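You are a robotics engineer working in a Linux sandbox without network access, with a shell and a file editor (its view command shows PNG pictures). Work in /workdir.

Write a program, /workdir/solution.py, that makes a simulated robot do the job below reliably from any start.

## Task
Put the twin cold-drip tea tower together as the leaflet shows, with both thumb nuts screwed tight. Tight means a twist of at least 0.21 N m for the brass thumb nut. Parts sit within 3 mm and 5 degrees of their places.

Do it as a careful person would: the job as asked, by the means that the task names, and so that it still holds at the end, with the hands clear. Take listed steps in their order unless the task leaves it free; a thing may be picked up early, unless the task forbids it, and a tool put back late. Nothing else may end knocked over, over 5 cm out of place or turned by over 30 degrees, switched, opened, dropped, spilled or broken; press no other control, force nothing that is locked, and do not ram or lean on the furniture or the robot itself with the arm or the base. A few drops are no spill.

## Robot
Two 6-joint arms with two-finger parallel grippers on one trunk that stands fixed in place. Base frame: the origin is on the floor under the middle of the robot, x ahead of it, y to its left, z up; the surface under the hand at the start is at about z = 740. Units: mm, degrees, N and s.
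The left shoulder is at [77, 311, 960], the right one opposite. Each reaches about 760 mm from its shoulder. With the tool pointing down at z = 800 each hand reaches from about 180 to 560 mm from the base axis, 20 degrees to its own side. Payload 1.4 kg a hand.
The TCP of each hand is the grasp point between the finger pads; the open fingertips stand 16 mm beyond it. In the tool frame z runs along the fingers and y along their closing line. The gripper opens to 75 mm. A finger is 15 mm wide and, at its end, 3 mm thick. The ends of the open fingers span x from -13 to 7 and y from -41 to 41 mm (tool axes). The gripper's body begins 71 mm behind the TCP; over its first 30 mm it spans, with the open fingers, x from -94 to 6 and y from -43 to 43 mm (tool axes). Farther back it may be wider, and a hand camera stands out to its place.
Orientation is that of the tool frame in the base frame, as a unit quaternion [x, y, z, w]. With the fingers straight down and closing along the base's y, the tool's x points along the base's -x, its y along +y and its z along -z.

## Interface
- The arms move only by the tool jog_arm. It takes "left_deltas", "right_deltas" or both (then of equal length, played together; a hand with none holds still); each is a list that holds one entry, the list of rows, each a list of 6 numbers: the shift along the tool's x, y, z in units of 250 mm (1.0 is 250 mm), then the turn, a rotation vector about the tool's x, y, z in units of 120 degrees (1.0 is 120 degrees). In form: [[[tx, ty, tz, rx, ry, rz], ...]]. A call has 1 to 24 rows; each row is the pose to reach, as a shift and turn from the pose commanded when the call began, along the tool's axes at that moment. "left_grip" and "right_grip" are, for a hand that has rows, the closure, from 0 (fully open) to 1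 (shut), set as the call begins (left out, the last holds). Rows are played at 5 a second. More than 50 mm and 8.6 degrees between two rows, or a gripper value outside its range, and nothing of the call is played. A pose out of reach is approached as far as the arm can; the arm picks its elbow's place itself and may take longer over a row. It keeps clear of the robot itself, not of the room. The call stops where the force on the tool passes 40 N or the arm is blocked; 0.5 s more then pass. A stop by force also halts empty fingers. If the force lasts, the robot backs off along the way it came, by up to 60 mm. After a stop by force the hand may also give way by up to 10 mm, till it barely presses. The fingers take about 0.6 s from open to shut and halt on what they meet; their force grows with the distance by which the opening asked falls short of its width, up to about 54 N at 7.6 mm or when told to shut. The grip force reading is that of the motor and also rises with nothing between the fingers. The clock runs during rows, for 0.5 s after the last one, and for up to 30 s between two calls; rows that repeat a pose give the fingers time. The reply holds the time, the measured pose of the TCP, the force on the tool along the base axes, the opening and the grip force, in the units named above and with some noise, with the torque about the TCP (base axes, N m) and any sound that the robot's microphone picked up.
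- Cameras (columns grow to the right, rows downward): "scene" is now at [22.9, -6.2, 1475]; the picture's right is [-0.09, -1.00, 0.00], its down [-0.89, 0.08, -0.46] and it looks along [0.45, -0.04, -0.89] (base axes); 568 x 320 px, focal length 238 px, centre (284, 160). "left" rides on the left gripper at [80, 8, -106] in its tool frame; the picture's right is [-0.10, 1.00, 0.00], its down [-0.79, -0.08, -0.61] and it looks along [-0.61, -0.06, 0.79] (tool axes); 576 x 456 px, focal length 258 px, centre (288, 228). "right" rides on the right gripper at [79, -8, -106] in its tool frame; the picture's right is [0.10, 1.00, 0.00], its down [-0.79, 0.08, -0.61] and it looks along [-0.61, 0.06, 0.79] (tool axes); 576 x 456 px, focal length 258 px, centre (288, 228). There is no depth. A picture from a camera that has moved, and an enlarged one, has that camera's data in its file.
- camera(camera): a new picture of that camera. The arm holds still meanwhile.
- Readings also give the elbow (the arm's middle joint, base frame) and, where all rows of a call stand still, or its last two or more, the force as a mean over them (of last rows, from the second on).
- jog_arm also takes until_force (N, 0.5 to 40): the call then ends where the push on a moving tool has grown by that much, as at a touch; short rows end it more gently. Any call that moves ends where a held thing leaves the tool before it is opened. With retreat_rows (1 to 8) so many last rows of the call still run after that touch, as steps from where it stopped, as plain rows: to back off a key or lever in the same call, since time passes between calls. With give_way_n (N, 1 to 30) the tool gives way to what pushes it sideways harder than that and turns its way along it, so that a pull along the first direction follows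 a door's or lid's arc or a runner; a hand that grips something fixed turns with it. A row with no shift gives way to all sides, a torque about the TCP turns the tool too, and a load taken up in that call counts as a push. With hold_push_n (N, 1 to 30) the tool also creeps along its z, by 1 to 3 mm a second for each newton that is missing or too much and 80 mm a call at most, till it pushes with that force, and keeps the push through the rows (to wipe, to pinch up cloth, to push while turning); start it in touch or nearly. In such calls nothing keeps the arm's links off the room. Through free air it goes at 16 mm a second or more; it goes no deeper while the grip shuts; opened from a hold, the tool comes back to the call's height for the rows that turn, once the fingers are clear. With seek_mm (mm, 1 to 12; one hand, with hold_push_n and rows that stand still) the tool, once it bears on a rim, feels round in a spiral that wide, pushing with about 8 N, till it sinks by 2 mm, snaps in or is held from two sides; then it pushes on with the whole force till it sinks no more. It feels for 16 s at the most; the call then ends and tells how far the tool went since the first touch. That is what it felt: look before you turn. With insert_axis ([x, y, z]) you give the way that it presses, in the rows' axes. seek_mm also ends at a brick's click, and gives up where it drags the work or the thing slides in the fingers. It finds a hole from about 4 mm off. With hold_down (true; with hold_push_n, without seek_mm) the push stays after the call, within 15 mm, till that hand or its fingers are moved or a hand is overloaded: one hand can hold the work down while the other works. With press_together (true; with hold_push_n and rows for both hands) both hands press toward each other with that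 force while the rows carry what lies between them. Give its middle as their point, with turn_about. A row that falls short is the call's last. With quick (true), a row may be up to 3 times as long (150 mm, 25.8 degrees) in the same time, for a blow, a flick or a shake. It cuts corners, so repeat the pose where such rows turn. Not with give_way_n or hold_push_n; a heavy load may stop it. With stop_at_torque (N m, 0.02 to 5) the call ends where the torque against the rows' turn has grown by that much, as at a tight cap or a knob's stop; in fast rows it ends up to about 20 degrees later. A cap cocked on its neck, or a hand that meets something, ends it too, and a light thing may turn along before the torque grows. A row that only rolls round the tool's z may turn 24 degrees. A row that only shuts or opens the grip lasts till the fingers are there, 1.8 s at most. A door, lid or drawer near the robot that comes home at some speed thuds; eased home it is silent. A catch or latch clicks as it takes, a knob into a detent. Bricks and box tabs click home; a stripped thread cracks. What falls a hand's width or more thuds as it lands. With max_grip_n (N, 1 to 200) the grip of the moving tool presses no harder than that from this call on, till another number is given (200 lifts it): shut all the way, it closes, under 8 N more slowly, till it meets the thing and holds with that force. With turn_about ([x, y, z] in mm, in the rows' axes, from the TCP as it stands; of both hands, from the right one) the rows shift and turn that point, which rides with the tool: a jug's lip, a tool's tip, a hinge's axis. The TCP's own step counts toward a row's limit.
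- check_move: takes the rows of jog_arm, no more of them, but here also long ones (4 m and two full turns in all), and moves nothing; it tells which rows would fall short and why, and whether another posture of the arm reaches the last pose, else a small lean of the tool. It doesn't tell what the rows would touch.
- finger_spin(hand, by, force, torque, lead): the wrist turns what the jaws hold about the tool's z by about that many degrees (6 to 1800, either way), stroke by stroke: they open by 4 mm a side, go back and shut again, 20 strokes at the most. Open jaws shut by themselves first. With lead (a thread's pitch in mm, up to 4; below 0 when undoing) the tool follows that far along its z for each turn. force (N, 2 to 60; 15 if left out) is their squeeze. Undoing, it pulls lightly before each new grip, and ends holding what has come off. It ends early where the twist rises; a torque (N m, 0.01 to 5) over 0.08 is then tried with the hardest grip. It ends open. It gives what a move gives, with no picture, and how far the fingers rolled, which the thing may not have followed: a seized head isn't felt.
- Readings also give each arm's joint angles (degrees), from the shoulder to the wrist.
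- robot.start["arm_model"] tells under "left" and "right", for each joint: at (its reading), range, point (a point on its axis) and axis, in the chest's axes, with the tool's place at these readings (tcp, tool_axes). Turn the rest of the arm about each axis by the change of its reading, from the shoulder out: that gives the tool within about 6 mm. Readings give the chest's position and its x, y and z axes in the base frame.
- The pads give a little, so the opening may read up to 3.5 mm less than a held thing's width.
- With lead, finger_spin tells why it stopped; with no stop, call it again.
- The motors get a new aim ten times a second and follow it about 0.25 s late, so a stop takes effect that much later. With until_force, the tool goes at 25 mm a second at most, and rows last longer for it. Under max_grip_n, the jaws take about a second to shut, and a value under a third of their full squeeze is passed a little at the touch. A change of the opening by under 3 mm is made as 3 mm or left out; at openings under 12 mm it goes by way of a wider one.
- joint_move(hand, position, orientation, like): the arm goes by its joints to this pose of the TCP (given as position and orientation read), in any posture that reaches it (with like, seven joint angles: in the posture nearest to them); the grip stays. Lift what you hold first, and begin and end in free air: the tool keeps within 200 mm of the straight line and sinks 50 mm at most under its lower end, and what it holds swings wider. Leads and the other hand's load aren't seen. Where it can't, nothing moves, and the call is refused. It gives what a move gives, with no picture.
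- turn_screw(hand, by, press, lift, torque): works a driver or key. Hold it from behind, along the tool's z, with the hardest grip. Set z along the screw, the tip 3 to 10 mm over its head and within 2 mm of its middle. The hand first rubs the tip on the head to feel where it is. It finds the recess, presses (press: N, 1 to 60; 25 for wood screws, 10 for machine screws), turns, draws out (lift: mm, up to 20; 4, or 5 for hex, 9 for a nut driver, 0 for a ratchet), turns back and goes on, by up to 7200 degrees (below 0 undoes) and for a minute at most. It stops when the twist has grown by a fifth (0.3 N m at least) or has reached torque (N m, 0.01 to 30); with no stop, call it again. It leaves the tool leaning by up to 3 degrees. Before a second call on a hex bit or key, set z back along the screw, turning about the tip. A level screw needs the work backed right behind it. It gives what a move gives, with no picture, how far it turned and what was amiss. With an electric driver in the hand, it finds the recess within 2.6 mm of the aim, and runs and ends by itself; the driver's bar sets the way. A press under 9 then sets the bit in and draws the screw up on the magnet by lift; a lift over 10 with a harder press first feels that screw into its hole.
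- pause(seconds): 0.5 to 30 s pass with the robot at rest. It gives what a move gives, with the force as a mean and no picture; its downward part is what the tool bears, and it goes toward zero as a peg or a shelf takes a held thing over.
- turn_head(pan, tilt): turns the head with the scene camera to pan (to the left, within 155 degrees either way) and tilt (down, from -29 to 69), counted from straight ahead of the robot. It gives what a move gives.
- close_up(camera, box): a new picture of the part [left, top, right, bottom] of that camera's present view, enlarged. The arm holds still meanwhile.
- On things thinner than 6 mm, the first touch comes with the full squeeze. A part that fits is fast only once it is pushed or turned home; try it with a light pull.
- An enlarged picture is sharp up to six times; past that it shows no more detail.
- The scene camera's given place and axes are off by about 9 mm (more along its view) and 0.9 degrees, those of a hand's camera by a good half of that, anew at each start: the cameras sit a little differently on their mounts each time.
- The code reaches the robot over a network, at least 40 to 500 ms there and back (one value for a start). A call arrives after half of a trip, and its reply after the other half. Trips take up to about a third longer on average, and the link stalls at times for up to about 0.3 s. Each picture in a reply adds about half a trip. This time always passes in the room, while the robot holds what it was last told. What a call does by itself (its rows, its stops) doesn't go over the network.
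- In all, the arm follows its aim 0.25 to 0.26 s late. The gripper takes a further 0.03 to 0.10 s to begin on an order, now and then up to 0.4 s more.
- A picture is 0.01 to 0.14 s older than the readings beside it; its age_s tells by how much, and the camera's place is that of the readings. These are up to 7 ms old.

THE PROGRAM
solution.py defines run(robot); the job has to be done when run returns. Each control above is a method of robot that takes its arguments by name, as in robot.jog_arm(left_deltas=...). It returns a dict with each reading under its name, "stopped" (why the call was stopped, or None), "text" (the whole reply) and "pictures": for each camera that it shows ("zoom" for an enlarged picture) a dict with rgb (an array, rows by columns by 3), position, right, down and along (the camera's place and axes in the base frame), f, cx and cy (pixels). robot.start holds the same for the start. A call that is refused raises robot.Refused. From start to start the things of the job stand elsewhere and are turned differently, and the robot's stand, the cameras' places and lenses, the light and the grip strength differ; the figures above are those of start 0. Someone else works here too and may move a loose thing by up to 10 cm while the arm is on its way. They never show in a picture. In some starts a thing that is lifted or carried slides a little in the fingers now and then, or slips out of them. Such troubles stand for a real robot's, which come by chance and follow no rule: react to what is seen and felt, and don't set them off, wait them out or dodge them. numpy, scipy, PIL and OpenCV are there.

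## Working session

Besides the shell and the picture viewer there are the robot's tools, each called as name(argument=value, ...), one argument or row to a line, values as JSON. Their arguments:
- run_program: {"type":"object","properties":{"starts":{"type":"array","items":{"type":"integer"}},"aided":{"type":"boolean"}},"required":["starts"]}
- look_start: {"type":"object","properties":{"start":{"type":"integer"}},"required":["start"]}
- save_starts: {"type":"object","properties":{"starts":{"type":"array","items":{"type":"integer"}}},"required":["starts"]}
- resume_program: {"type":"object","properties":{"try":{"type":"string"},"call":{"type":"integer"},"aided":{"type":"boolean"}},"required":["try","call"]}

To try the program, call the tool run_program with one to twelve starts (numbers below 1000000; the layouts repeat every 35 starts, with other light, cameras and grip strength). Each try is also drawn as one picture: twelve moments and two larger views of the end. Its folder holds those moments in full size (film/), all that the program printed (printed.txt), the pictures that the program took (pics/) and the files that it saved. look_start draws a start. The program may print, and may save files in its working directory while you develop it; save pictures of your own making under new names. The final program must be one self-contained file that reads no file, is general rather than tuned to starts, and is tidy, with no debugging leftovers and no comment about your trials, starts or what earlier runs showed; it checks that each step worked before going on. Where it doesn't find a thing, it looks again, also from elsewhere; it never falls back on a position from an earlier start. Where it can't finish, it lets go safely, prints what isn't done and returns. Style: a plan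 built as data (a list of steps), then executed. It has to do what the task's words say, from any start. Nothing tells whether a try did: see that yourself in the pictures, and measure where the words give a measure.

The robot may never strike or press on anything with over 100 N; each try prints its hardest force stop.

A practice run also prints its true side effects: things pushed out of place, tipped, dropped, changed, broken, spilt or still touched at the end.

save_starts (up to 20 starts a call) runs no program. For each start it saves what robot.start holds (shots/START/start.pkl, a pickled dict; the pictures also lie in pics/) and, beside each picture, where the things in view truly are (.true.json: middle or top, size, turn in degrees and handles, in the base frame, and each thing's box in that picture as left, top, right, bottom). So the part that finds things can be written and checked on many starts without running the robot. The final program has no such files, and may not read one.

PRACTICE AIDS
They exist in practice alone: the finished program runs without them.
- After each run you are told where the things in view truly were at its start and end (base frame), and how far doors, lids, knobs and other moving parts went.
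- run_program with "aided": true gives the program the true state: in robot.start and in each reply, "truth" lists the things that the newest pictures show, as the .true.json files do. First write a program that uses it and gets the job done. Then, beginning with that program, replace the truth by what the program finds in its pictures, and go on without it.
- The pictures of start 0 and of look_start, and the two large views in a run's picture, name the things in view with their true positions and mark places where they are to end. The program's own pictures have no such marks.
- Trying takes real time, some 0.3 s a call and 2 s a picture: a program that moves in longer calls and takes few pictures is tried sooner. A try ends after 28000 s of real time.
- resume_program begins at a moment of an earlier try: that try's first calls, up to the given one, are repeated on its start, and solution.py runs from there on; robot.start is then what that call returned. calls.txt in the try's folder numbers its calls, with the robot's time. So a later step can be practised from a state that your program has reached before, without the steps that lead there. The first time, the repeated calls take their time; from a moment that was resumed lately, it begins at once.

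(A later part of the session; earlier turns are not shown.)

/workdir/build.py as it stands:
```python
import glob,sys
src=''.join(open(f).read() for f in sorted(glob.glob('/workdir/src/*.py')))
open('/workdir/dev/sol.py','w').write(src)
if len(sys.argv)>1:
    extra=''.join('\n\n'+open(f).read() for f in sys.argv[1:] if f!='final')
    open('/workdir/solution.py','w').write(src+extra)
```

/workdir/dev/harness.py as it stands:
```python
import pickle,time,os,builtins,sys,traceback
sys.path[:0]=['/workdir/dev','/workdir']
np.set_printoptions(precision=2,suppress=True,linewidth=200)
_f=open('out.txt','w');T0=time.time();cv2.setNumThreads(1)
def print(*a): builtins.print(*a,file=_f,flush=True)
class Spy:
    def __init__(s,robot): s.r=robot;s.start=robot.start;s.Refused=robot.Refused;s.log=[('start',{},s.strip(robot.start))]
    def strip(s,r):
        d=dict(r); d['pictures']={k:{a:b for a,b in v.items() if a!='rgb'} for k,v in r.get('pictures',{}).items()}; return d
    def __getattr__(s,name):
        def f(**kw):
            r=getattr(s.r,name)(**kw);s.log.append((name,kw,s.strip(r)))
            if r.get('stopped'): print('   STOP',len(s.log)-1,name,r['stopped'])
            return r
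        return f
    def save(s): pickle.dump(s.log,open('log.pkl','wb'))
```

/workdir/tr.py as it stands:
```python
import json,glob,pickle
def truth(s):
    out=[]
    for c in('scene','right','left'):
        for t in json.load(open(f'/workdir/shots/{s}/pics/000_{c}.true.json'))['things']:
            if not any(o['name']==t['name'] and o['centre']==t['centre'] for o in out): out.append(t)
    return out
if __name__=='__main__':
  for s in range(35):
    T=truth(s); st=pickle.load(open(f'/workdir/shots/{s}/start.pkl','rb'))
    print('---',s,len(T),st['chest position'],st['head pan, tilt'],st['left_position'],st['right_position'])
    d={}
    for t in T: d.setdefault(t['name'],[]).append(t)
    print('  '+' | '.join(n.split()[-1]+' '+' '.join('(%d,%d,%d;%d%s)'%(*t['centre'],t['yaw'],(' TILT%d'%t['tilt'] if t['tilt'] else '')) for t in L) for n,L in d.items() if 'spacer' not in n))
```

View /tmp/a.png

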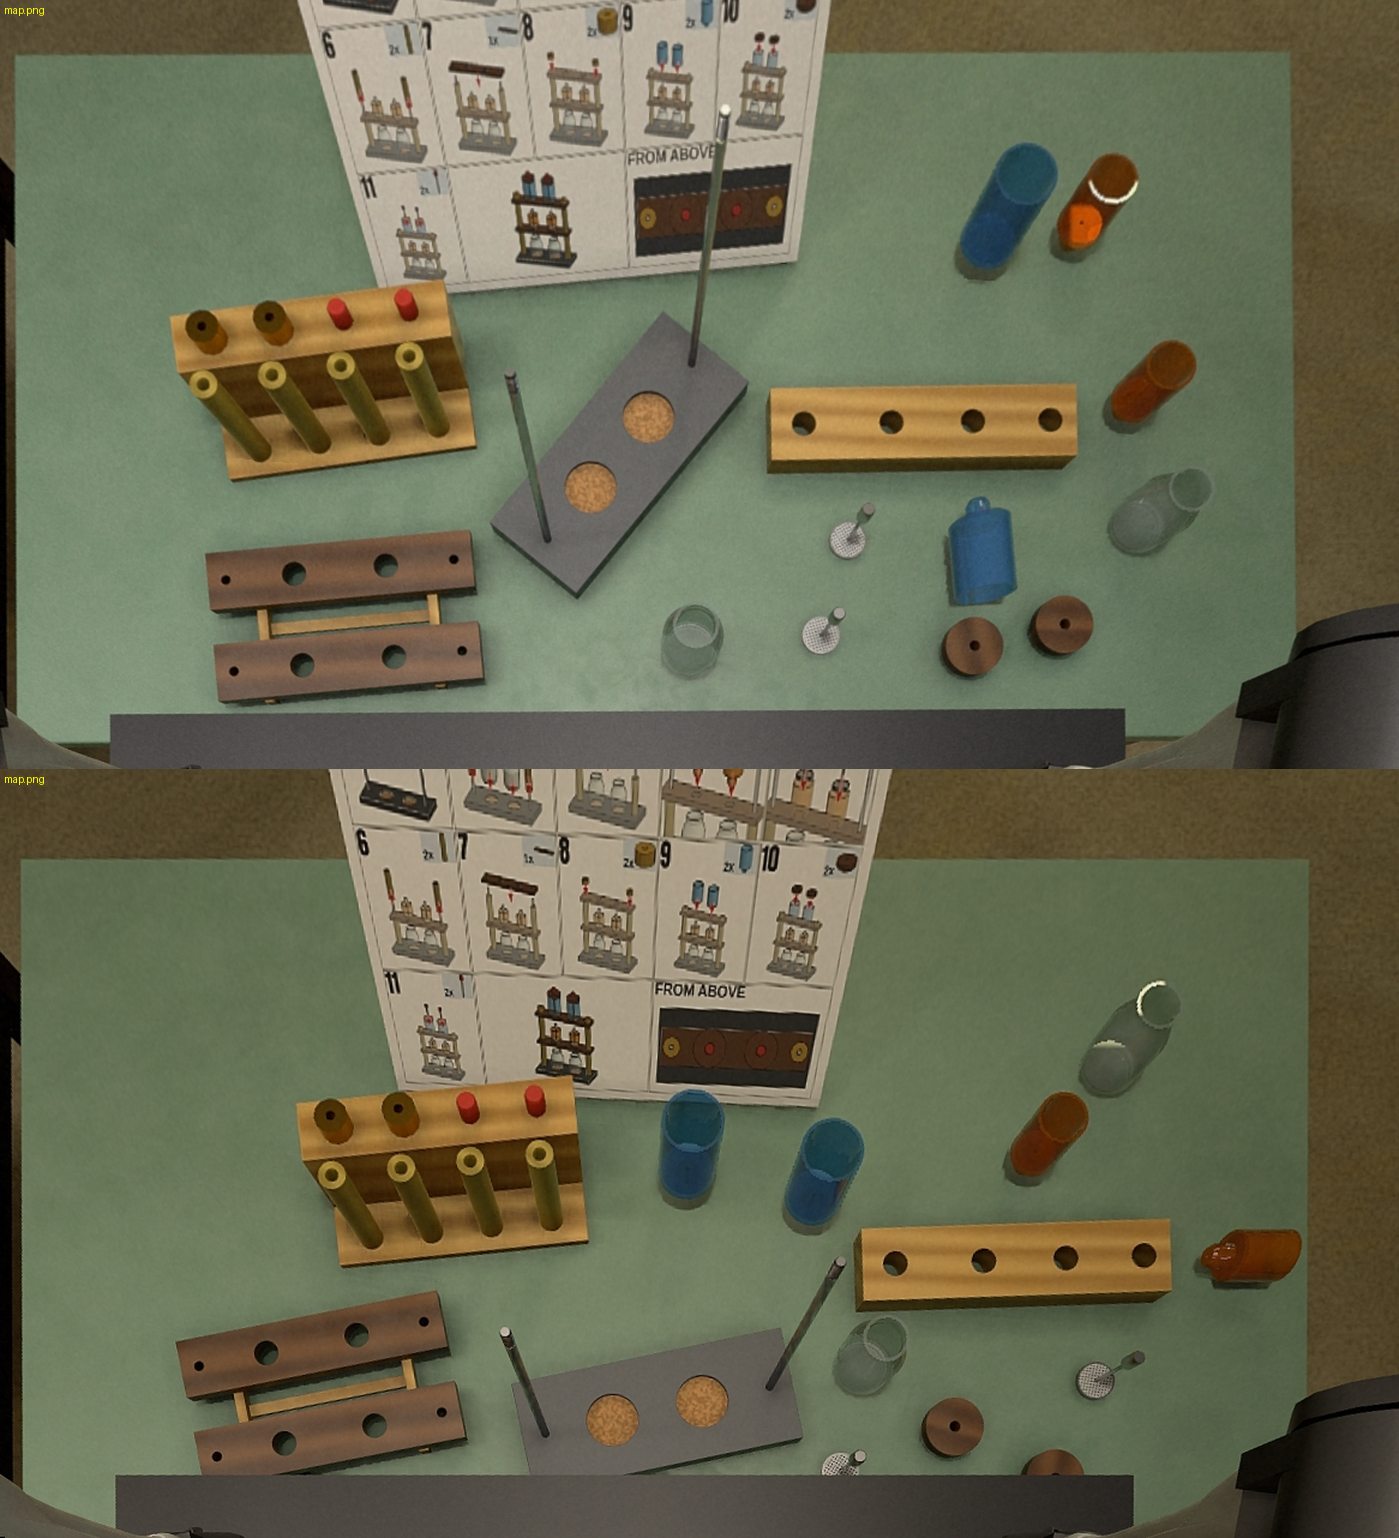

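run_program(
  starts=[39,5,41,8,45,13,55,21,58,24,61,27],
)

```text
start 39: the program ran to its end; ended at 16 s after 16 calls; force stops 0; side effects: none; picture: runs/011_start39/film.png
truly, at the start (base frame, mm): slate tower base middle [460.0, 27.0, 872.0], turned 75.0 degrees; walnut shelf middle [200.0, 314.0, 758.0], turned -84.0 degrees; walnut shelf middle [337.0, 415.0, 752.0], turned 85.0 degrees; bamboo spacer middle [438.0, 415.0, 798.0], turned -84.0 degrees; bamboo spacer middle [451.0, 296.0, 798.0], turned -84.0 degrees; glass flask middle [302.0, 83.0, 779.0], turned -74.0 degrees; amber leaf chamber middle [213.0, -219.0, 776.0], turned -74.0 degrees; steel filter middle [230.0, -323.0, 774.0], turned -66.0 degrees; blue water tank middle [323.0, -350.0, 786.0], turned -118.0 degrees; drip needle middle [511.0, 302.0, 790.0], turned -84.0 degrees; bamboo spacer middle [444.0, 355.0, 798.0], turned -84.0 degrees; bamboo spacer middle [458.0, 236.0, 798.0], turned -84.0 degrees; glass flask middle [207.0, -46.0, 779.0], turned 163.0 degrees; amber leaf chamber middle [606.0, -370.0, 776.0], turned 124.0 degrees; steel filter middle [328.0, -179.0, 774.0], turned -148.0 degrees; blue water tank middle [314.0, -45.0, 786.0], turned -35.0 degrees
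truly, at the end (base frame, mm): slate tower base middle [460.0, 27.0, 872.0], turned 75.0 degrees; walnut shelf middle [200.0, 314.0, 758.0], turned -84.0 degrees; walnut shelf middle [337.0, 415.0, 752.0], turned 85.0 degrees; bamboo spacer middle [438.0, 415.0, 798.0], turned -84.0 degrees; bamboo spacer middle [451.0, 296.0, 798.0], turned -84.0 degrees; glass flask middle [302.0, 83.0, 779.0], turned -74.0 degrees; amber leaf chamber middle [213.0, -219.0, 776.0], turned -74.0 degrees; steel filter middle [230.0, -323.0, 774.0], turned -66.0 degrees; blue water tank middle [323.0, -350.0, 786.0], turned -118.0 degrees; walnut lid middle [284.0, -554.0, 749.0], turned 162.0 degrees; drip needle middle [511.0, 302.0, 790.0], turned -84.0 degrees; bamboo spacer middle [444.0, 355.0, 798.0], turned -84.0 degrees; bamboo spacer middle [458.0, 236.0, 798.0], turned -84.0 degrees; glass flask middle [207.0, -46.0, 779.0], turned 163.0 degrees; amber leaf chamber middle [606.0, -370.0, 776.0], turned 124.0 degrees; steel filter middle [328.0, -179.0, 774.0], turned -148.0 degrees

start 5: the program ran to its end; ended at 20 s after 13 calls; force stops 0; side effects: none; picture: runs/011_start5/film.png
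truly, at the start (base frame, mm): slate tower base middle [390.0, 27.0, 872.0], turned -88.0 degrees; walnut shelf middle [290.0, 317.0, 758.0], turned -78.0 degrees; walnut shelf middle [378.0, 335.0, 758.0], turned -78.0 degrees; bamboo spacer middle [496.0, 324.0, 798.0], turned -88.0 degrees; bamboo spacer middle [500.0, 204.0, 798.0], turned -88.0 degrees; glass flask middle [266.0, -221.0, 779.0], turned 156.0 degrees; amber leaf chamber middle [363.0, -407.0, 763.0], turned 75.0 degrees; steel filter middle [353.0, -177.0, 774.0], turned 174.0 degrees; blue water tank middle [589.0, -166.0, 768.0], turned 94.0 degrees; walnut lid middle [334.0, -458.0, 749.0], turned -92.0 degrees; drip needle middle [560.0, 206.0, 790.0], turned -88.0 degrees; bamboo spacer middle [498.0, 264.0, 798.0], turned -88.0 degrees; bamboo spacer middle [502.0, 144.0, 798.0], turned -88.0 degrees; glass flask middle [546.0, -5.0, 779.0], turned -157.0 degrees; amber leaf chamber middle [362.0, -246.0, 776.0], turned 4.0 degrees; steel filter middle [281.0, -44.0, 774.0], turned -102.0 degrees
truly, at the end (base frame, mm): slate tower base middle [390.0, 27.0, 872.0], turned -88.0 degrees; walnut shelf middle [290.0, 317.0, 758.0], turned -78.0 degrees; walnut shelf middle [378.0, 335.0, 758.0], turned -78.0 degrees; bamboo spacer middle [496.0, 324.0, 798.0], turned -88.0 degrees; bamboo spacer middle [500.0, 204.0, 798.0], turned -88.0 degrees; glass flask middle [266.0, -221.0, 779.0], turned 156.0 degrees; amber leaf chamber middle [363.0, -407.0, 763.0], turned 75.0 degrees; steel filter middle [353.0, -177.0, 774.0], turned 174.0 degrees; blue water tank middle [589.0, -166.0, 768.0], turned 94.0 degrees; walnut lid middle [334.0, -458.0, 749.0], turned -92.0 degrees; bamboo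 spacer middle [498.0, 264.0, 798.0], turned -88.0 degrees; bamboo spacer middle [502.0, 144.0, 798.0], turned -88.0 degrees; glass flask middle [546.0, -5.0, 779.0], turned -157.0 degrees; amber leaf chamber middle [362.0, -246.0, 776.0], turned 4.0 degrees; steel filter middle [281.0, -44.0, 774.0], turned -102.0 degrees; blue water tank middle [564.0, -384.0, 786.0], turned -11.0 degrees

start 41: the program ran to its end; ended at 16 s after 15 calls; force stops 0; side effects: none; picture: runs/011_start41/film.png
truly, at the start (base frame, mm): slate tower base middle [441.0, -34.0, 872.0], turned -132.0 degrees; walnut shelf middle [229.0, 278.0, 758.0], turned -98.0 degrees; walnut shelf middle [360.0, 355.0, 758.0], turned 92.0 degrees; bamboo spacer middle [449.0, 384.0, 798.0], turned -74.0 degrees; bamboo spacer middle [481.0, 268.0, 798.0], turned -74.0 degrees; glass flask middle [387.0, -299.0, 779.0], turned -7.0 degrees; amber leaf chamber middle [552.0, -518.0, 776.0], turned -19.0 degrees; steel filter middle [224.0, -191.0, 774.0], turned 104.0 degrees; blue water tank middle [393.0, -419.0, 786.0], turned -104.0 degrees; walnut lid middle [261.0, -388.0, 749.0], turned 24.0 degrees; drip needle middle [539.0, 284.0, 790.0], turned -74.0 degrees; bamboo spacer middle [465.0, 326.0, 798.0], turned -74.0 degrees; bamboo spacer middle [498.0, 210.0, 798.0], turned -74.0 degrees; glass flask middle [269.0, -260.0, 779.0], turned 177.0 degrees; amber leaf chamber middle [456.0, -578.0, 776.0], turned -76.0 degrees; steel filter middle [258.0, -112.0, 774.0], turned 43.0 degrees
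truly, at the end (base frame, mm): slate tower base middle [441.0, -34.0, 872.0], turned -132.0 degrees; walnut shelf middle [229.0, 278.0, 758.0], turned -98.0 degrees; walnut shelf middle [360.0, 355.0, 758.0], turned 92.0 degrees; bamboo spacer middle [449.0, 384.0, 798.0], turned -74.0 degrees; bamboo spacer middle [481.0, 268.0, 798.0], turned -74.0 degrees; glass flask middle [387.0, -299.0, 779.0], turned -7.0 degrees; amber leaf chamber middle [552.0, -518.0, 776.0], turned -19.0 degrees; steel filter middle [224.0, -191.0, 774.0], turned 104.0 degrees; blue water tank middle [393.0, -419.0, 786.0], turned -104.0 degrees; walnut lid middle [261.0, -388.0, 749.0], turned 24.0 degrees; drip needle middle [539.0, 284.0, 790.0], turned -74.0 degrees; bamboo spacer middle [465.0, 326.0, 798.0], turned -74.0 degrees; bamboo spacer middle [498.0, 210.0, 798.0], turned -74.0 degrees; glass flask middle [269.0, -260.0, 779.0], turned 177.0 degrees; amber leaf chamber middle [456.0, -578.0, 776.0], turned -76.0 degrees; steel filter middle [258.0, -112.0, 774.0], turned 43.0 degrees

start 8: the program ran to its end; ended at 20 s after 13 calls; force stops 0; side effects: none; picture: runs/011_start8/film.png
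truly, at the start (base frame, mm): slate tower base middle [400.0, -40.0, 872.0], turned -90.0 degrees; walnut shelf middle [242.0, 221.0, 758.0], turned -95.0 degrees; walnut shelf middle [360.0, 305.0, 758.0], turned 89.0 degrees; bamboo spacer middle [459.0, 357.0, 798.0], turned -80.0 degrees; bamboo spacer middle [480.0, 239.0, 798.0], turned -80.0 degrees; glass flask middle [527.0, -22.0, 779.0], turned 133.0 degrees; amber leaf chamber middle [685.0, -245.0, 776.0], turned -99.0 degrees; steel filter middle [519.0, -150.0, 774.0], turned 152.0 degrees; blue water tank middle [286.0, 8.0, 786.0], turned 2.0 degrees; walnut lid middle [343.0, -233.0, 749.0], turned -164.0 degrees; drip needle middle [539.0, 250.0, 790.0], turned -80.0 degrees; bamboo spacer middle [469.0, 298.0, 798.0], turned -80.0 degrees; bamboo spacer middle [491.0, 180.0, 798.0], turned -80.0 degrees; glass flask middle [271.0, -513.0, 779.0], turned 28.0 degrees; amber leaf chamber middle [282.0, -387.0, 776.0], turned 172.0 degrees; steel filter middle [243.0, -76.0, 774.0], turned 19.0 degrees
truly, at the end (base frame, mm): slate tower base middle [400.0, -40.0, 872.0], turned -90.0 degrees; walnut shelf middle [242.0, 221.0, 758.0], turned -95.0 degrees; walnut shelf middle [360.0, 305.0, 758.0], turned 89.0 degrees; bamboo spacer middle [459.0, 357.0, 798.0], turned -80.0 degrees; bamboo spacer middle [480.0, 239.0, 798.0], turned -80.0 degrees; glass flask middle [527.0, -22.0, 779.0], turned 133.0 degrees; amber leaf chamber middle [685.0, -245.0, 776.0], turned -99.0 degrees; steel filter middle [519.0, -150.0, 774.0], turned 152.0 degrees; blue water tank middle [286.0, 8.0, 786.0], turned 2.0 degrees; walnut lid middle [343.0, -233.0, 749.0], turned -164.0 degrees; bamboo spacer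 middle [469.0, 298.0, 798.0], turned -80.0 degrees; bamboo spacer middle [491.0, 180.0, 798.0], turned -80.0 degrees; glass flask middle [271.0, -513.0, 779.0], turned 28.0 degrees; amber leaf chamber middle [282.0, -387.0, 776.0], turned 172.0 degrees; steel filter middle [243.0, -76.0, 774.0], turned 19.0 degrees; blue water tank middle [629.0, -423.0, 786.0], turned -173.0 degrees

start 45: the program ran to its end; ended at 18 s after 12 calls; force stops 0; side effects: none; picture: runs/011_start45/film.png
truly, at the start (base frame, mm): slate tower base middle [351.0, -92.0, 872.0], turned -103.0 degrees; walnut shelf middle [277.0, 255.0, 758.0], turned -90.0 degrees; walnut shelf middle [367.0, 256.0, 758.0], turned -90.0 degrees; bamboo spacer middle [459.0, 290.0, 798.0], turned -84.0 degrees; bamboo spacer middle [471.0, 171.0, 798.0], turned -84.0 degrees; glass flask middle [532.0, -39.0, 779.0], turned 96.0 degrees; amber leaf chamber middle [608.0, -430.0, 776.0], turned 96.0 degrees; steel filter middle [333.0, -313.0, 774.0], turned 95.0 degrees; blue water tank middle [670.0, -339.0, 786.0], turned -98.0 degrees; walnut lid middle [266.0, -433.0, 749.0], turned -140.0 degrees; drip needle middle [531.0, 177.0, 790.0], turned -84.0 degrees; bamboo spacer middle [465.0, 231.0, 798.0], turned -84.0 degrees; bamboo spacer middle [477.0, 111.0, 798.0], turned -84.0 degrees; amber leaf chamber middle [544.0, -583.0, 763.0], turned 3.0 degrees; steel filter middle [482.0, -144.0, 774.0], turned 171.0 degrees; blue water tank middle [426.0, -348.0, 786.0], turned 31.0 degrees
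truly, at the end (base frame, mm): slate tower base middle [351.0, -92.0, 872.0], turned -103.0 degrees; walnut shelf middle [277.0, 255.0, 758.0], turned -90.0 degrees; walnut shelf middle [367.0, 256.0, 758.0], turned -90.0 degrees; bamboo spacer middle [459.0, 290.0, 798.0], turned -84.0 degrees; bamboo spacer middle [471.0, 171.0, 798.0], turned -84.0 degrees; glass flask middle [532.0, -39.0, 779.0], turned 96.0 degrees; amber leaf chamber middle [608.0, -430.0, 776.0], turned 96.0 degrees; steel filter middle [333.0, -313.0, 774.0], turned 95.0 degrees; blue water tank middle [670.0, -339.0, 786.0], turned -98.0 degrees; walnut lid middle [266.0, -433.0, 749.0], turned -140.0 degrees; drip needle middle [531.0, 177.0, 790.0], turned -84.0 degrees; bamboo spacer middle [465.0, 231.0, 798.0], turned -84.0 degrees; bamboo spacer middle [477.0, 111.0, 798.0], turned -84.0 degrees; glass flask middle [390.0, -575.0, 779.0], turned 171.0 degrees; amber leaf chamber middle [544.0, -583.0, 763.0], turned 3.0 degrees; steel filter middle [482.0, -144.0, 774.0], turned 171.0 degrees

start 13: the program ran to its end; ended at 18 s after 13 calls; force stops 0; side effects: none; picture: runs/011_start13/film.png
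truly, at the start (base frame, mm): slate tower base middle [321.0, -54.0, 872.0], turned -39.0 degrees; walnut shelf middle [189.0, 239.0, 758.0], turned -84.0 degrees; walnut shelf middle [278.0, 249.0, 758.0], turned -84.0 degrees; bamboo spacer middle [386.0, 317.0, 798.0], turned -96.0 degrees; bamboo spacer middle [373.0, 198.0, 798.0], turned -96.0 degrees; glass flask middle [308.0, -251.0, 779.0], turned 141.0 degrees; amber leaf chamber middle [330.0, -511.0, 776.0], turned -90.0 degrees; steel filter middle [183.0, -269.0, 774.0], turned 70.0 degrees; blue water tank middle [323.0, -382.0, 774.0], turned 93.0 degrees; walnut lid middle [245.0, -516.0, 749.0], turned -27.0 degrees; bamboo spacer middle [380.0, 257.0, 798.0], turned -96.0 degrees; bamboo spacer middle [367.0, 138.0, 798.0], turned -96.0 degrees; glass flask middle [242.0, -383.0, 779.0], turned -137.0 degrees; blue water tank middle [499.0, -415.0, 786.0], turned -90.0 degrees; walnut lid middle [558.0, -254.0, 749.0], turned 161.0 degrees; drip needle middle [427.0, 132.0, 790.0], turned -96.0 degrees
truly, at the end (base frame, mm): slate tower base middle [321.0, -54.0, 872.0], turned -39.0 degrees; walnut shelf middle [189.0, 239.0, 758.0], turned -84.0 degrees; walnut shelf middle [278.0, 249.0, 758.0], turned -84.0 degrees; bamboo spacer middle [386.0, 317.0, 798.0], turned -96.0 degrees; bamboo spacer middle [373.0, 198.0, 798.0], turned -96.0 degrees; glass flask middle [308.0, -251.0, 779.0], turned 141.0 degrees; amber leaf chamber middle [330.0, -511.0, 776.0], turned -90.0 degrees; steel filter middle [183.0, -269.0, 774.0], turned 70.0 degrees; blue water tank middle [323.0, -382.0, 774.0], turned 93.0 degrees; walnut lid middle [245.0, -516.0, 749.0], turned -27.0 degrees; drip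 needle middle [433.0, 191.0, 790.0], turned -96.0 degrees; bamboo spacer middle [380.0, 257.0, 798.0], turned -96.0 degrees; bamboo spacer middle [367.0, 138.0, 798.0], turned -96.0 degrees; glass flask middle [242.0, -383.0, 779.0], turned -137.0 degrees; amber leaf chamber middle [410.0, -645.0, 776.0], turned 172.0 degrees; steel filter middle [286.0, -620.0, 774.0], turned -162.0 degrees

start 55: the program ran to its end; ended at 16 s after 15 calls; force stops 0; side effects: none; picture: runs/011_start55/film.png
truly, at the start (base frame, mm): slate tower base middle [490.0, -31.0, 872.0], turned -17.0 degrees; walnut shelf middle [309.0, 215.0, 758.0], turned -89.0 degrees; walnut shelf middle [399.0, 217.0, 758.0], turned -89.0 degrees; bamboo spacer middle [519.0, 311.0, 798.0], turned -97.0 degrees; bamboo spacer middle [506.0, 192.0, 798.0], turned -97.0 degrees; glass flask middle [530.0, -183.0, 779.0], turned -152.0 degrees; amber leaf chamber middle [598.0, -625.0, 776.0], turned -179.0 degrees; steel filter middle [318.0, -393.0, 774.0], turned -90.0 degrees; blue water tank middle [430.0, -621.0, 786.0], turned 108.0 degrees; walnut lid middle [331.0, -554.0, 749.0], turned 71.0 degrees; drip needle middle [565.0, 185.0, 790.0], turned -97.0 degrees; bamboo spacer middle [512.0, 252.0, 798.0], turned -97.0 degrees; bamboo spacer middle [499.0, 132.0, 798.0], turned -97.0 degrees; glass flask middle [367.0, -260.0, 779.0], turned 51.0 degrees; amber leaf chamber middle [602.0, -508.0, 767.0], turned -17.0 degrees; steel filter middle [616.0, -232.0, 774.0], turned 43.0 degrees
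truly, at the end (base frame, mm): slate tower base middle [490.0, -31.0, 872.0], turned -17.0 degrees; walnut shelf middle [309.0, 215.0, 758.0], turned -89.0 degrees; walnut shelf middle [399.0, 217.0, 758.0], turned -89.0 degrees; bamboo spacer middle [519.0, 311.0, 798.0], turned -97.0 degrees; bamboo spacer middle [506.0, 192.0, 798.0], turned -97.0 degrees; glass flask middle [530.0, -183.0, 779.0], turned -152.0 degrees; amber leaf chamber middle [598.0, -625.0, 776.0], turned -179.0 degrees; steel filter middle [318.0, -393.0, 774.0], turned -90.0 degrees; blue water tank middle [430.0, -621.0, 786.0], turned 108.0 degrees; walnut lid middle [331.0, -554.0, 749.0], turned 71.0 degrees; drip needle middle [565.0, 185.0, 790.0], turned -97.0 degrees; bamboo spacer middle [512.0, 252.0, 798.0], turned -97.0 degrees; bamboo spacer middle [499.0, 132.0, 798.0], turned -97.0 degrees; glass flask middle [367.0, -260.0, 779.0], turned 51.0 degrees; amber leaf chamber middle [602.0, -508.0, 767.0], turned -17.0 degrees; steel filter middle [616.0, -232.0, 774.0], turned 43.0 degrees

start 21: the program ran to its end; ended at 19 s after 15 calls; force stops 0; side effects: none; picture: runs/011_start21/film.png
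truly, at the start (base frame, mm): slate tower base middle [343.0, -34.0, 872.0], turned -89.0 degrees; walnut shelf middle [268.0, 272.0, 758.0], turned -92.0 degrees; walnut shelf middle [545.0, 404.0, 746.0], turned 84.0 degrees; bamboo spacer middle [363.0, 390.0, 798.0], turned -89.0 degrees; bamboo spacer middle [366.0, 270.0, 798.0], turned -89.0 degrees; glass flask middle [213.0, 59.0, 779.0], turned -59.0 degrees; amber leaf chamber middle [471.0, -148.0, 776.0], turned 132.0 degrees; steel filter middle [319.0, -413.0, 774.0], turned 175.0 degrees; blue water tank middle [469.0, -40.0, 786.0], turned 152.0 degrees; walnut lid middle [245.0, -309.0, 749.0], turned -57.0 degrees; drip needle middle [426.0, 271.0, 790.0], turned -89.0 degrees; bamboo spacer middle [365.0, 330.0, 798.0], turned -89.0 degrees; bamboo spacer middle [367.0, 210.0, 798.0], turned -89.0 degrees; glass flask middle [413.0, -558.0, 779.0], turned 19.0 degrees; amber leaf chamber middle [232.0, -451.0, 776.0], turned -175.0 degrees; steel filter middle [193.0, -87.0, 774.0], turned -109.0 degrees
truly, at the end (base frame, mm): slate tower base middle [343.0, -34.0, 872.0], turned -89.0 degrees; walnut shelf middle [268.0, 272.0, 758.0], turned -92.0 degrees; walnut shelf middle [545.0, 404.0, 746.0], turned 84.0 degrees; bamboo spacer middle [363.0, 390.0, 798.0], turned -89.0 degrees; bamboo spacer middle [366.0, 270.0, 798.0], turned -89.0 degrees; glass flask middle [213.0, 59.0, 779.0], turned -59.0 degrees; amber leaf chamber middle [471.0, -148.0, 776.0], turned 132.0 degrees; steel filter middle [319.0, -413.0, 774.0], turned 175.0 degrees; blue water tank middle [469.0, -40.0, 786.0], turned 152.0 degrees; walnut lid middle [245.0, -309.0, 749.0], turned -57.0 degrees; drip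 needle middle [426.0, 271.0, 790.0], turned -89.0 degrees; bamboo spacer middle [365.0, 330.0, 798.0], turned -89.0 degrees; bamboo spacer middle [367.0, 210.0, 798.0], turned -89.0 degrees; glass flask middle [413.0, -558.0, 779.0], turned 19.0 degrees; amber leaf chamber middle [232.0, -451.0, 776.0], turned -175.0 degrees; steel filter middle [193.0, -87.0, 774.0], turned -109.0 degrees

start 58: the program ran to its end; ended at 14 s after 15 calls; force stops 0; side effects: none; picture: runs/011_start58/film.png
truly, at the start (base frame, mm): slate tower base middle [445.0, 65.0, 872.0], turned -162.0 degrees; walnut shelf middle [221.0, 86.0, 746.0], turned 93.0 degrees; walnut shelf middle [344.0, 367.0, 758.0], turned -78.0 degrees; bamboo spacer middle [492.0, 401.0, 798.0], turned -88.0 degrees; bamboo spacer middle [496.0, 281.0, 798.0], turned -88.0 degrees; glass flask middle [343.0, -219.0, 779.0], turned -12.0 degrees; amber leaf chamber middle [565.0, -151.0, 776.0], turned -138.0 degrees; steel filter middle [370.0, -136.0, 774.0], turned -30.0 degrees; blue water tank middle [567.0, -551.0, 786.0], turned 166.0 degrees; walnut lid middle [248.0, -372.0, 749.0], turned -103.0 degrees; drip needle middle [556.0, 282.0, 790.0], turned -88.0 degrees; bamboo spacer middle [494.0, 341.0, 798.0], turned -88.0 degrees; bamboo spacer middle [498.0, 221.0, 798.0], turned -88.0 degrees; glass flask middle [246.0, -256.0, 779.0], turned -172.0 degrees; amber leaf chamber middle [372.0, -370.0, 776.0], turned -39.0 degrees; steel filter middle [386.0, -486.0, 774.0], turned 141.0 degrees
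truly, at the end (base frame, mm): slate tower base middle [445.0, 65.0, 872.0], turned -162.0 degrees; walnut shelf middle [221.0, 86.0, 746.0], turned 93.0 degrees; walnut shelf middle [344.0, 367.0, 758.0], turned -78.0 degrees; bamboo spacer middle [492.0, 401.0, 798.0], turned -88.0 degrees; bamboo spacer middle [496.0, 281.0, 798.0], turned -88.0 degrees; glass flask middle [343.0, -219.0, 779.0], turned -12.0 degrees; amber leaf chamber middle [565.0, -151.0, 776.0], turned -138.0 degrees; steel filter middle [370.0, -136.0, 774.0], turned -30.0 degrees; blue water tank middle [567.0, -551.0, 786.0], turned 166.0 degrees; walnut lid middle [248.0, -372.0, 749.0], turned -103.0 degrees; drip needle middle [556.0, 282.0, 790.0], turned -88.0 degrees; bamboo spacer middle [494.0, 341.0, 798.0], turned -88.0 degrees; bamboo spacer middle [498.0, 221.0, 798.0], turned -88.0 degrees; glass flask middle [246.0, -256.0, 779.0], turned -172.0 degrees; amber leaf chamber middle [372.0, -370.0, 776.0], turned -39.0 degrees; steel filter middle [386.0, -486.0, 774.0], turned 141.0 degrees

start 24: the program ran to its end; ended at 20 s after 16 calls; force stops 0; side effects: none; picture: runs/011_start24/film.png
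truly, at the start (base frame, mm): slate tower base middle [427.0, -39.0, 872.0], turned -80.0 degrees; walnut shelf middle [239.0, 268.0, 758.0], turned -77.0 degrees; walnut shelf middle [326.0, 289.0, 758.0], turned -77.0 degrees; bamboo spacer middle [435.0, 379.0, 798.0], turned -80.0 degrees; bamboo spacer middle [455.0, 261.0, 798.0], turned -80.0 degrees; glass flask middle [248.0, 52.0, 779.0], turned -46.0 degrees; amber leaf chamber middle [221.0, -187.0, 776.0], turned -119.0 degrees; steel filter middle [320.0, -436.0, 774.0], turned 144.0 degrees; blue water tank middle [572.0, -243.0, 771.0], turned -50.0 degrees; walnut lid middle [297.0, -535.0, 749.0], turned -135.0 degrees; bamboo spacer middle [445.0, 320.0, 798.0], turned -80.0 degrees; bamboo spacer middle [465.0, 201.0, 798.0], turned -80.0 degrees; glass flask middle [217.0, -415.0, 779.0], turned 17.0 degrees; amber leaf chamber middle [542.0, -558.0, 776.0], turned 106.0 degrees; steel filter middle [264.0, -301.0, 774.0], turned 167.0 degrees; blue water tank middle [574.0, -344.0, 786.0], turned 173.0 degrees
truly, at the end (base frame, mm): slate tower base middle [427.0, -39.0, 872.0], turned -80.0 degrees; walnut shelf middle [239.0, 268.0, 758.0], turned -77.0 degrees; walnut shelf middle [326.0, 289.0, 758.0], turned -77.0 degrees; bamboo spacer middle [435.0, 379.0, 798.0], turned -80.0 degrees; bamboo spacer middle [455.0, 261.0, 798.0], turned -80.0 degrees; glass flask middle [248.0, 52.0, 779.0], turned -46.0 degrees; amber leaf chamber middle [221.0, -187.0, 776.0], turned -119.0 degrees; steel filter middle [320.0, -436.0, 774.0], turned 144.0 degrees; blue water tank middle [572.0, -243.0, 771.0], turned -50.0 degrees; walnut lid middle [297.0, -535.0, 749.0], turned -135.0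 degrees; drip needle middle [514.0, 271.0, 790.0], turned -80.0 degrees; bamboo spacer middle [445.0, 320.0, 798.0], turned -80.0 degrees; bamboo spacer middle [465.0, 201.0, 798.0], turned -80.0 degrees; glass flask middle [217.0, -415.0, 779.0], turned 17.0 degrees; amber leaf chamber middle [542.0, -558.0, 776.0], turned 106.0 degrees; steel filter middle [264.0, -301.0, 774.0], turned 167.0 degrees

start 61: the program ran to its end; ended at 17 s after 17 calls; force stops 0; side effects: none; picture: runs/011_start61/film.png
truly, at the start (base frame, mm): slate tower base middle [462.0, -19.0, 872.0], turned -80.0 degrees; walnut shelf middle [224.0, 203.0, 758.0], turned -86.0 degrees; walnut shelf middle [314.0, 209.0, 758.0], turned -86.0 degrees; bamboo spacer middle [453.0, 356.0, 798.0], turned -84.0 degrees; bamboo spacer middle [467.0, 237.0, 798.0], turned -84.0 degrees; glass flask middle [221.0, -217.0, 779.0], turned -165.0 degrees; amber leaf chamber middle [230.0, -307.0, 776.0], turned -79.0 degrees; steel filter middle [282.0, -4.0, 774.0], turned -105.0 degrees; blue water tank middle [567.0, -228.0, 776.0], turned 122.0 degrees; walnut lid middle [304.0, -509.0, 749.0], turned -120.0 degrees; drip needle middle [526.0, 243.0, 790.0], turned -84.0 degrees; bamboo spacer middle [460.0, 296.0, 798.0], turned -84.0 degrees; bamboo spacer middle [474.0, 177.0, 798.0], turned -84.0 degrees; glass flask middle [222.0, -399.0, 779.0], turned 20.0 degrees; amber leaf chamber middle [564.0, -397.0, 776.0], turned -88.0 degrees; steel filter middle [558.0, -542.0, 774.0], turned -5.0 degrees
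truly, at the end (base frame, mm): slate tower base middle [462.0, -19.0, 872.0], turned -80.0 degrees; walnut shelf middle [224.0, 203.0, 758.0], turned -86.0 degrees; walnut shelf middle [314.0, 209.0, 758.0], turned -86.0 degrees; bamboo spacer middle [453.0, 356.0, 798.0], turned -84.0 degrees; bamboo spacer middle [467.0, 237.0, 798.0], turned -84.0 degrees; glass flask middle [221.0, -217.0, 779.0], turned -165.0 degrees; amber leaf chamber middle [230.0, -307.0, 776.0], turned -79.0 degrees; steel filter middle [282.0, -4.0, 774.0], turned -105.0 degrees; blue water tank middle [567.0, -228.0, 776.0], turned 122.0 degrees; walnut lid middle [304.0, -509.0, 749.0], turned -120.0 degrees; drip needle middle [526.0, 243.0, 790.0], turned -84.0 degrees; bamboo spacer middle [460.0, 296.0, 798.0], turned -84.0 degrees; bamboo spacer middle [474.0, 177.0, 798.0], turned -84.0 degrees; glass flask middle [222.0, -399.0, 779.0], turned 20.0 degrees; amber leaf chamber middle [564.0, -397.0, 776.0], turned -88.0 degrees; steel filter middle [558.0, -542.0, 774.0], turned -5.0 degrees

start 27: the program ran to its end; ended at 17 s after 16 calls; force stops 0; side effects: none; picture: runs/011_start27/film.png
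truly, at the start (base frame, mm): slate tower base middle [342.0, 147.0, 872.0], turned 10.0 degrees; walnut shelf middle [241.0, 487.0, 756.0], turned 83.0 degrees; walnut shelf middle [329.0, 420.0, 758.0], turned 90.0 degrees; bamboo spacer middle [433.0, 481.0, 798.0], turned -92.0 degrees; bamboo spacer middle [429.0, 361.0, 798.0], turned -92.0 degrees; glass flask middle [343.0, -127.0, 779.0], turned -130.0 degrees; amber leaf chamber middle [540.0, -278.0, 776.0], turned -179.0 degrees; steel filter middle [223.0, 34.0, 774.0], turned -98.0 degrees; blue water tank middle [395.0, -4.0, 786.0], turned -11.0 degrees; walnut lid middle [258.0, -310.0, 749.0], turned 58.0 degrees; drip needle middle [489.0, 358.0, 790.0], turned -92.0 degrees; bamboo spacer middle [431.0, 421.0, 798.0], turned -92.0 degrees; bamboo spacer middle [426.0, 301.0, 798.0], turned -92.0 degrees; glass flask middle [374.0, -247.0, 779.0], turned 102.0 degrees; steel filter middle [230.0, -127.0, 774.0], turned 52.0 degrees; blue water tank middle [301.0, -448.0, 786.0], turned 41.0 degrees
truly, at the end (base frame, mm): slate tower base middle [342.0, 147.0, 872.0], turned 10.0 degrees; walnut shelf middle [241.0, 487.0, 756.0], turned 83.0 degrees; walnut shelf middle [329.0, 420.0, 758.0], turned 90.0 degrees; bamboo spacer middle [433.0, 481.0, 798.0], turned -92.0 degrees; bamboo spacer middle [429.0, 361.0, 798.0], turned -92.0 degrees; glass flask middle [343.0, -127.0, 779.0], turned -130.0 degrees; amber leaf chamber middle [540.0, -278.0, 776.0], turned -179.0 degrees; steel filter middle [223.0, 34.0, 774.0], turned -98.0 degrees; blue water tank middle [395.0, -4.0, 786.0], turned -11.0 degrees; walnut lid middle [258.0, -310.0, 749.0], turned 58.0 degrees; drip needle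 middle [489.0, 358.0, 790.0], turned -92.0 degrees; bamboo spacer middle [431.0, 421.0, 798.0], turned -92.0 degrees; bamboo spacer middle [426.0, 301.0, 798.0], turned -92.0 degrees; glass flask middle [374.0, -247.0, 779.0], turned 102.0 degrees; amber leaf chamber middle [409.0, -465.0, 776.0], turned 87.0 degrees; steel filter middle [230.0, -127.0, 774.0], turned 52.0 degrees
```

```bash
cd /workdir
python3 dev/mont.py /tmp/a.png 3 0.54 runs/011_start{39,5,41,8,45,13,55,21,58,24,61,27}/map.png; python3 -c "
from tr import truth
for s in range(35):
    for t in truth(s):
        if t['tilt'] or (t['foot_top_z'][0] not in (740,) and 'spacer' not in t['name'] and 'needle' not in t['name'] and t['foot_top_z'][0]!=752) or (t['foot_top_z'][0]==740 and 'shelf' in t['name']): print(s,t['name'].split()[-1],t['centre'],t['tilt'],t['foot_top_z'])"
```

```text
2 tank [411.0, -227.0, 792.0] 0 [746.0, 838.0]
3 chamber [398.0, -605.0, 763.0] 90 [735.0, 791.0]
4 shelf [337.0, 415.0, 752.0] 13 [740.0, 764.0]
5 chamber [363.0, -407.0, 763.0] 90 [731.0, 795.0]
5 tank [589.0, -166.0, 768.0] 90 [734.0, 801.0]
6 shelf [360.0, 355.0, 758.0] 5 [740.0, 775.0]
8 shelf [360.0, 305.0, 758.0] 5 [740.0, 775.0]
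10 chamber [544.0, -583.0, 763.0] 90 [740.0, 786.0]
13 tank [323.0, -382.0, 774.0] 68 [727.0, 822.0]
20 chamber [602.0, -508.0, 767.0] 56 [724.0, 809.0]
21 shelf [545.0, 404.0, 746.0] 0 [740.0, 752.0]
23 shelf [221.0, 86.0, 746.0] 0 [740.0, 752.0]
24 tank [572.0, -243.0, 771.0] 80 [731.0, 811.0]
26 tank [567.0, -228.0, 776.0] 61 [719.0, 832.0]
27 shelf [241.0, 487.0, 756.0] 4 [740.0, 772.0]
28 tank [470.0, -273.0, 792.0] 0 [746.0, 838.0]
33 shelf [348.0, 325.0, 758.0] 5 [740.0, 775.0]
```

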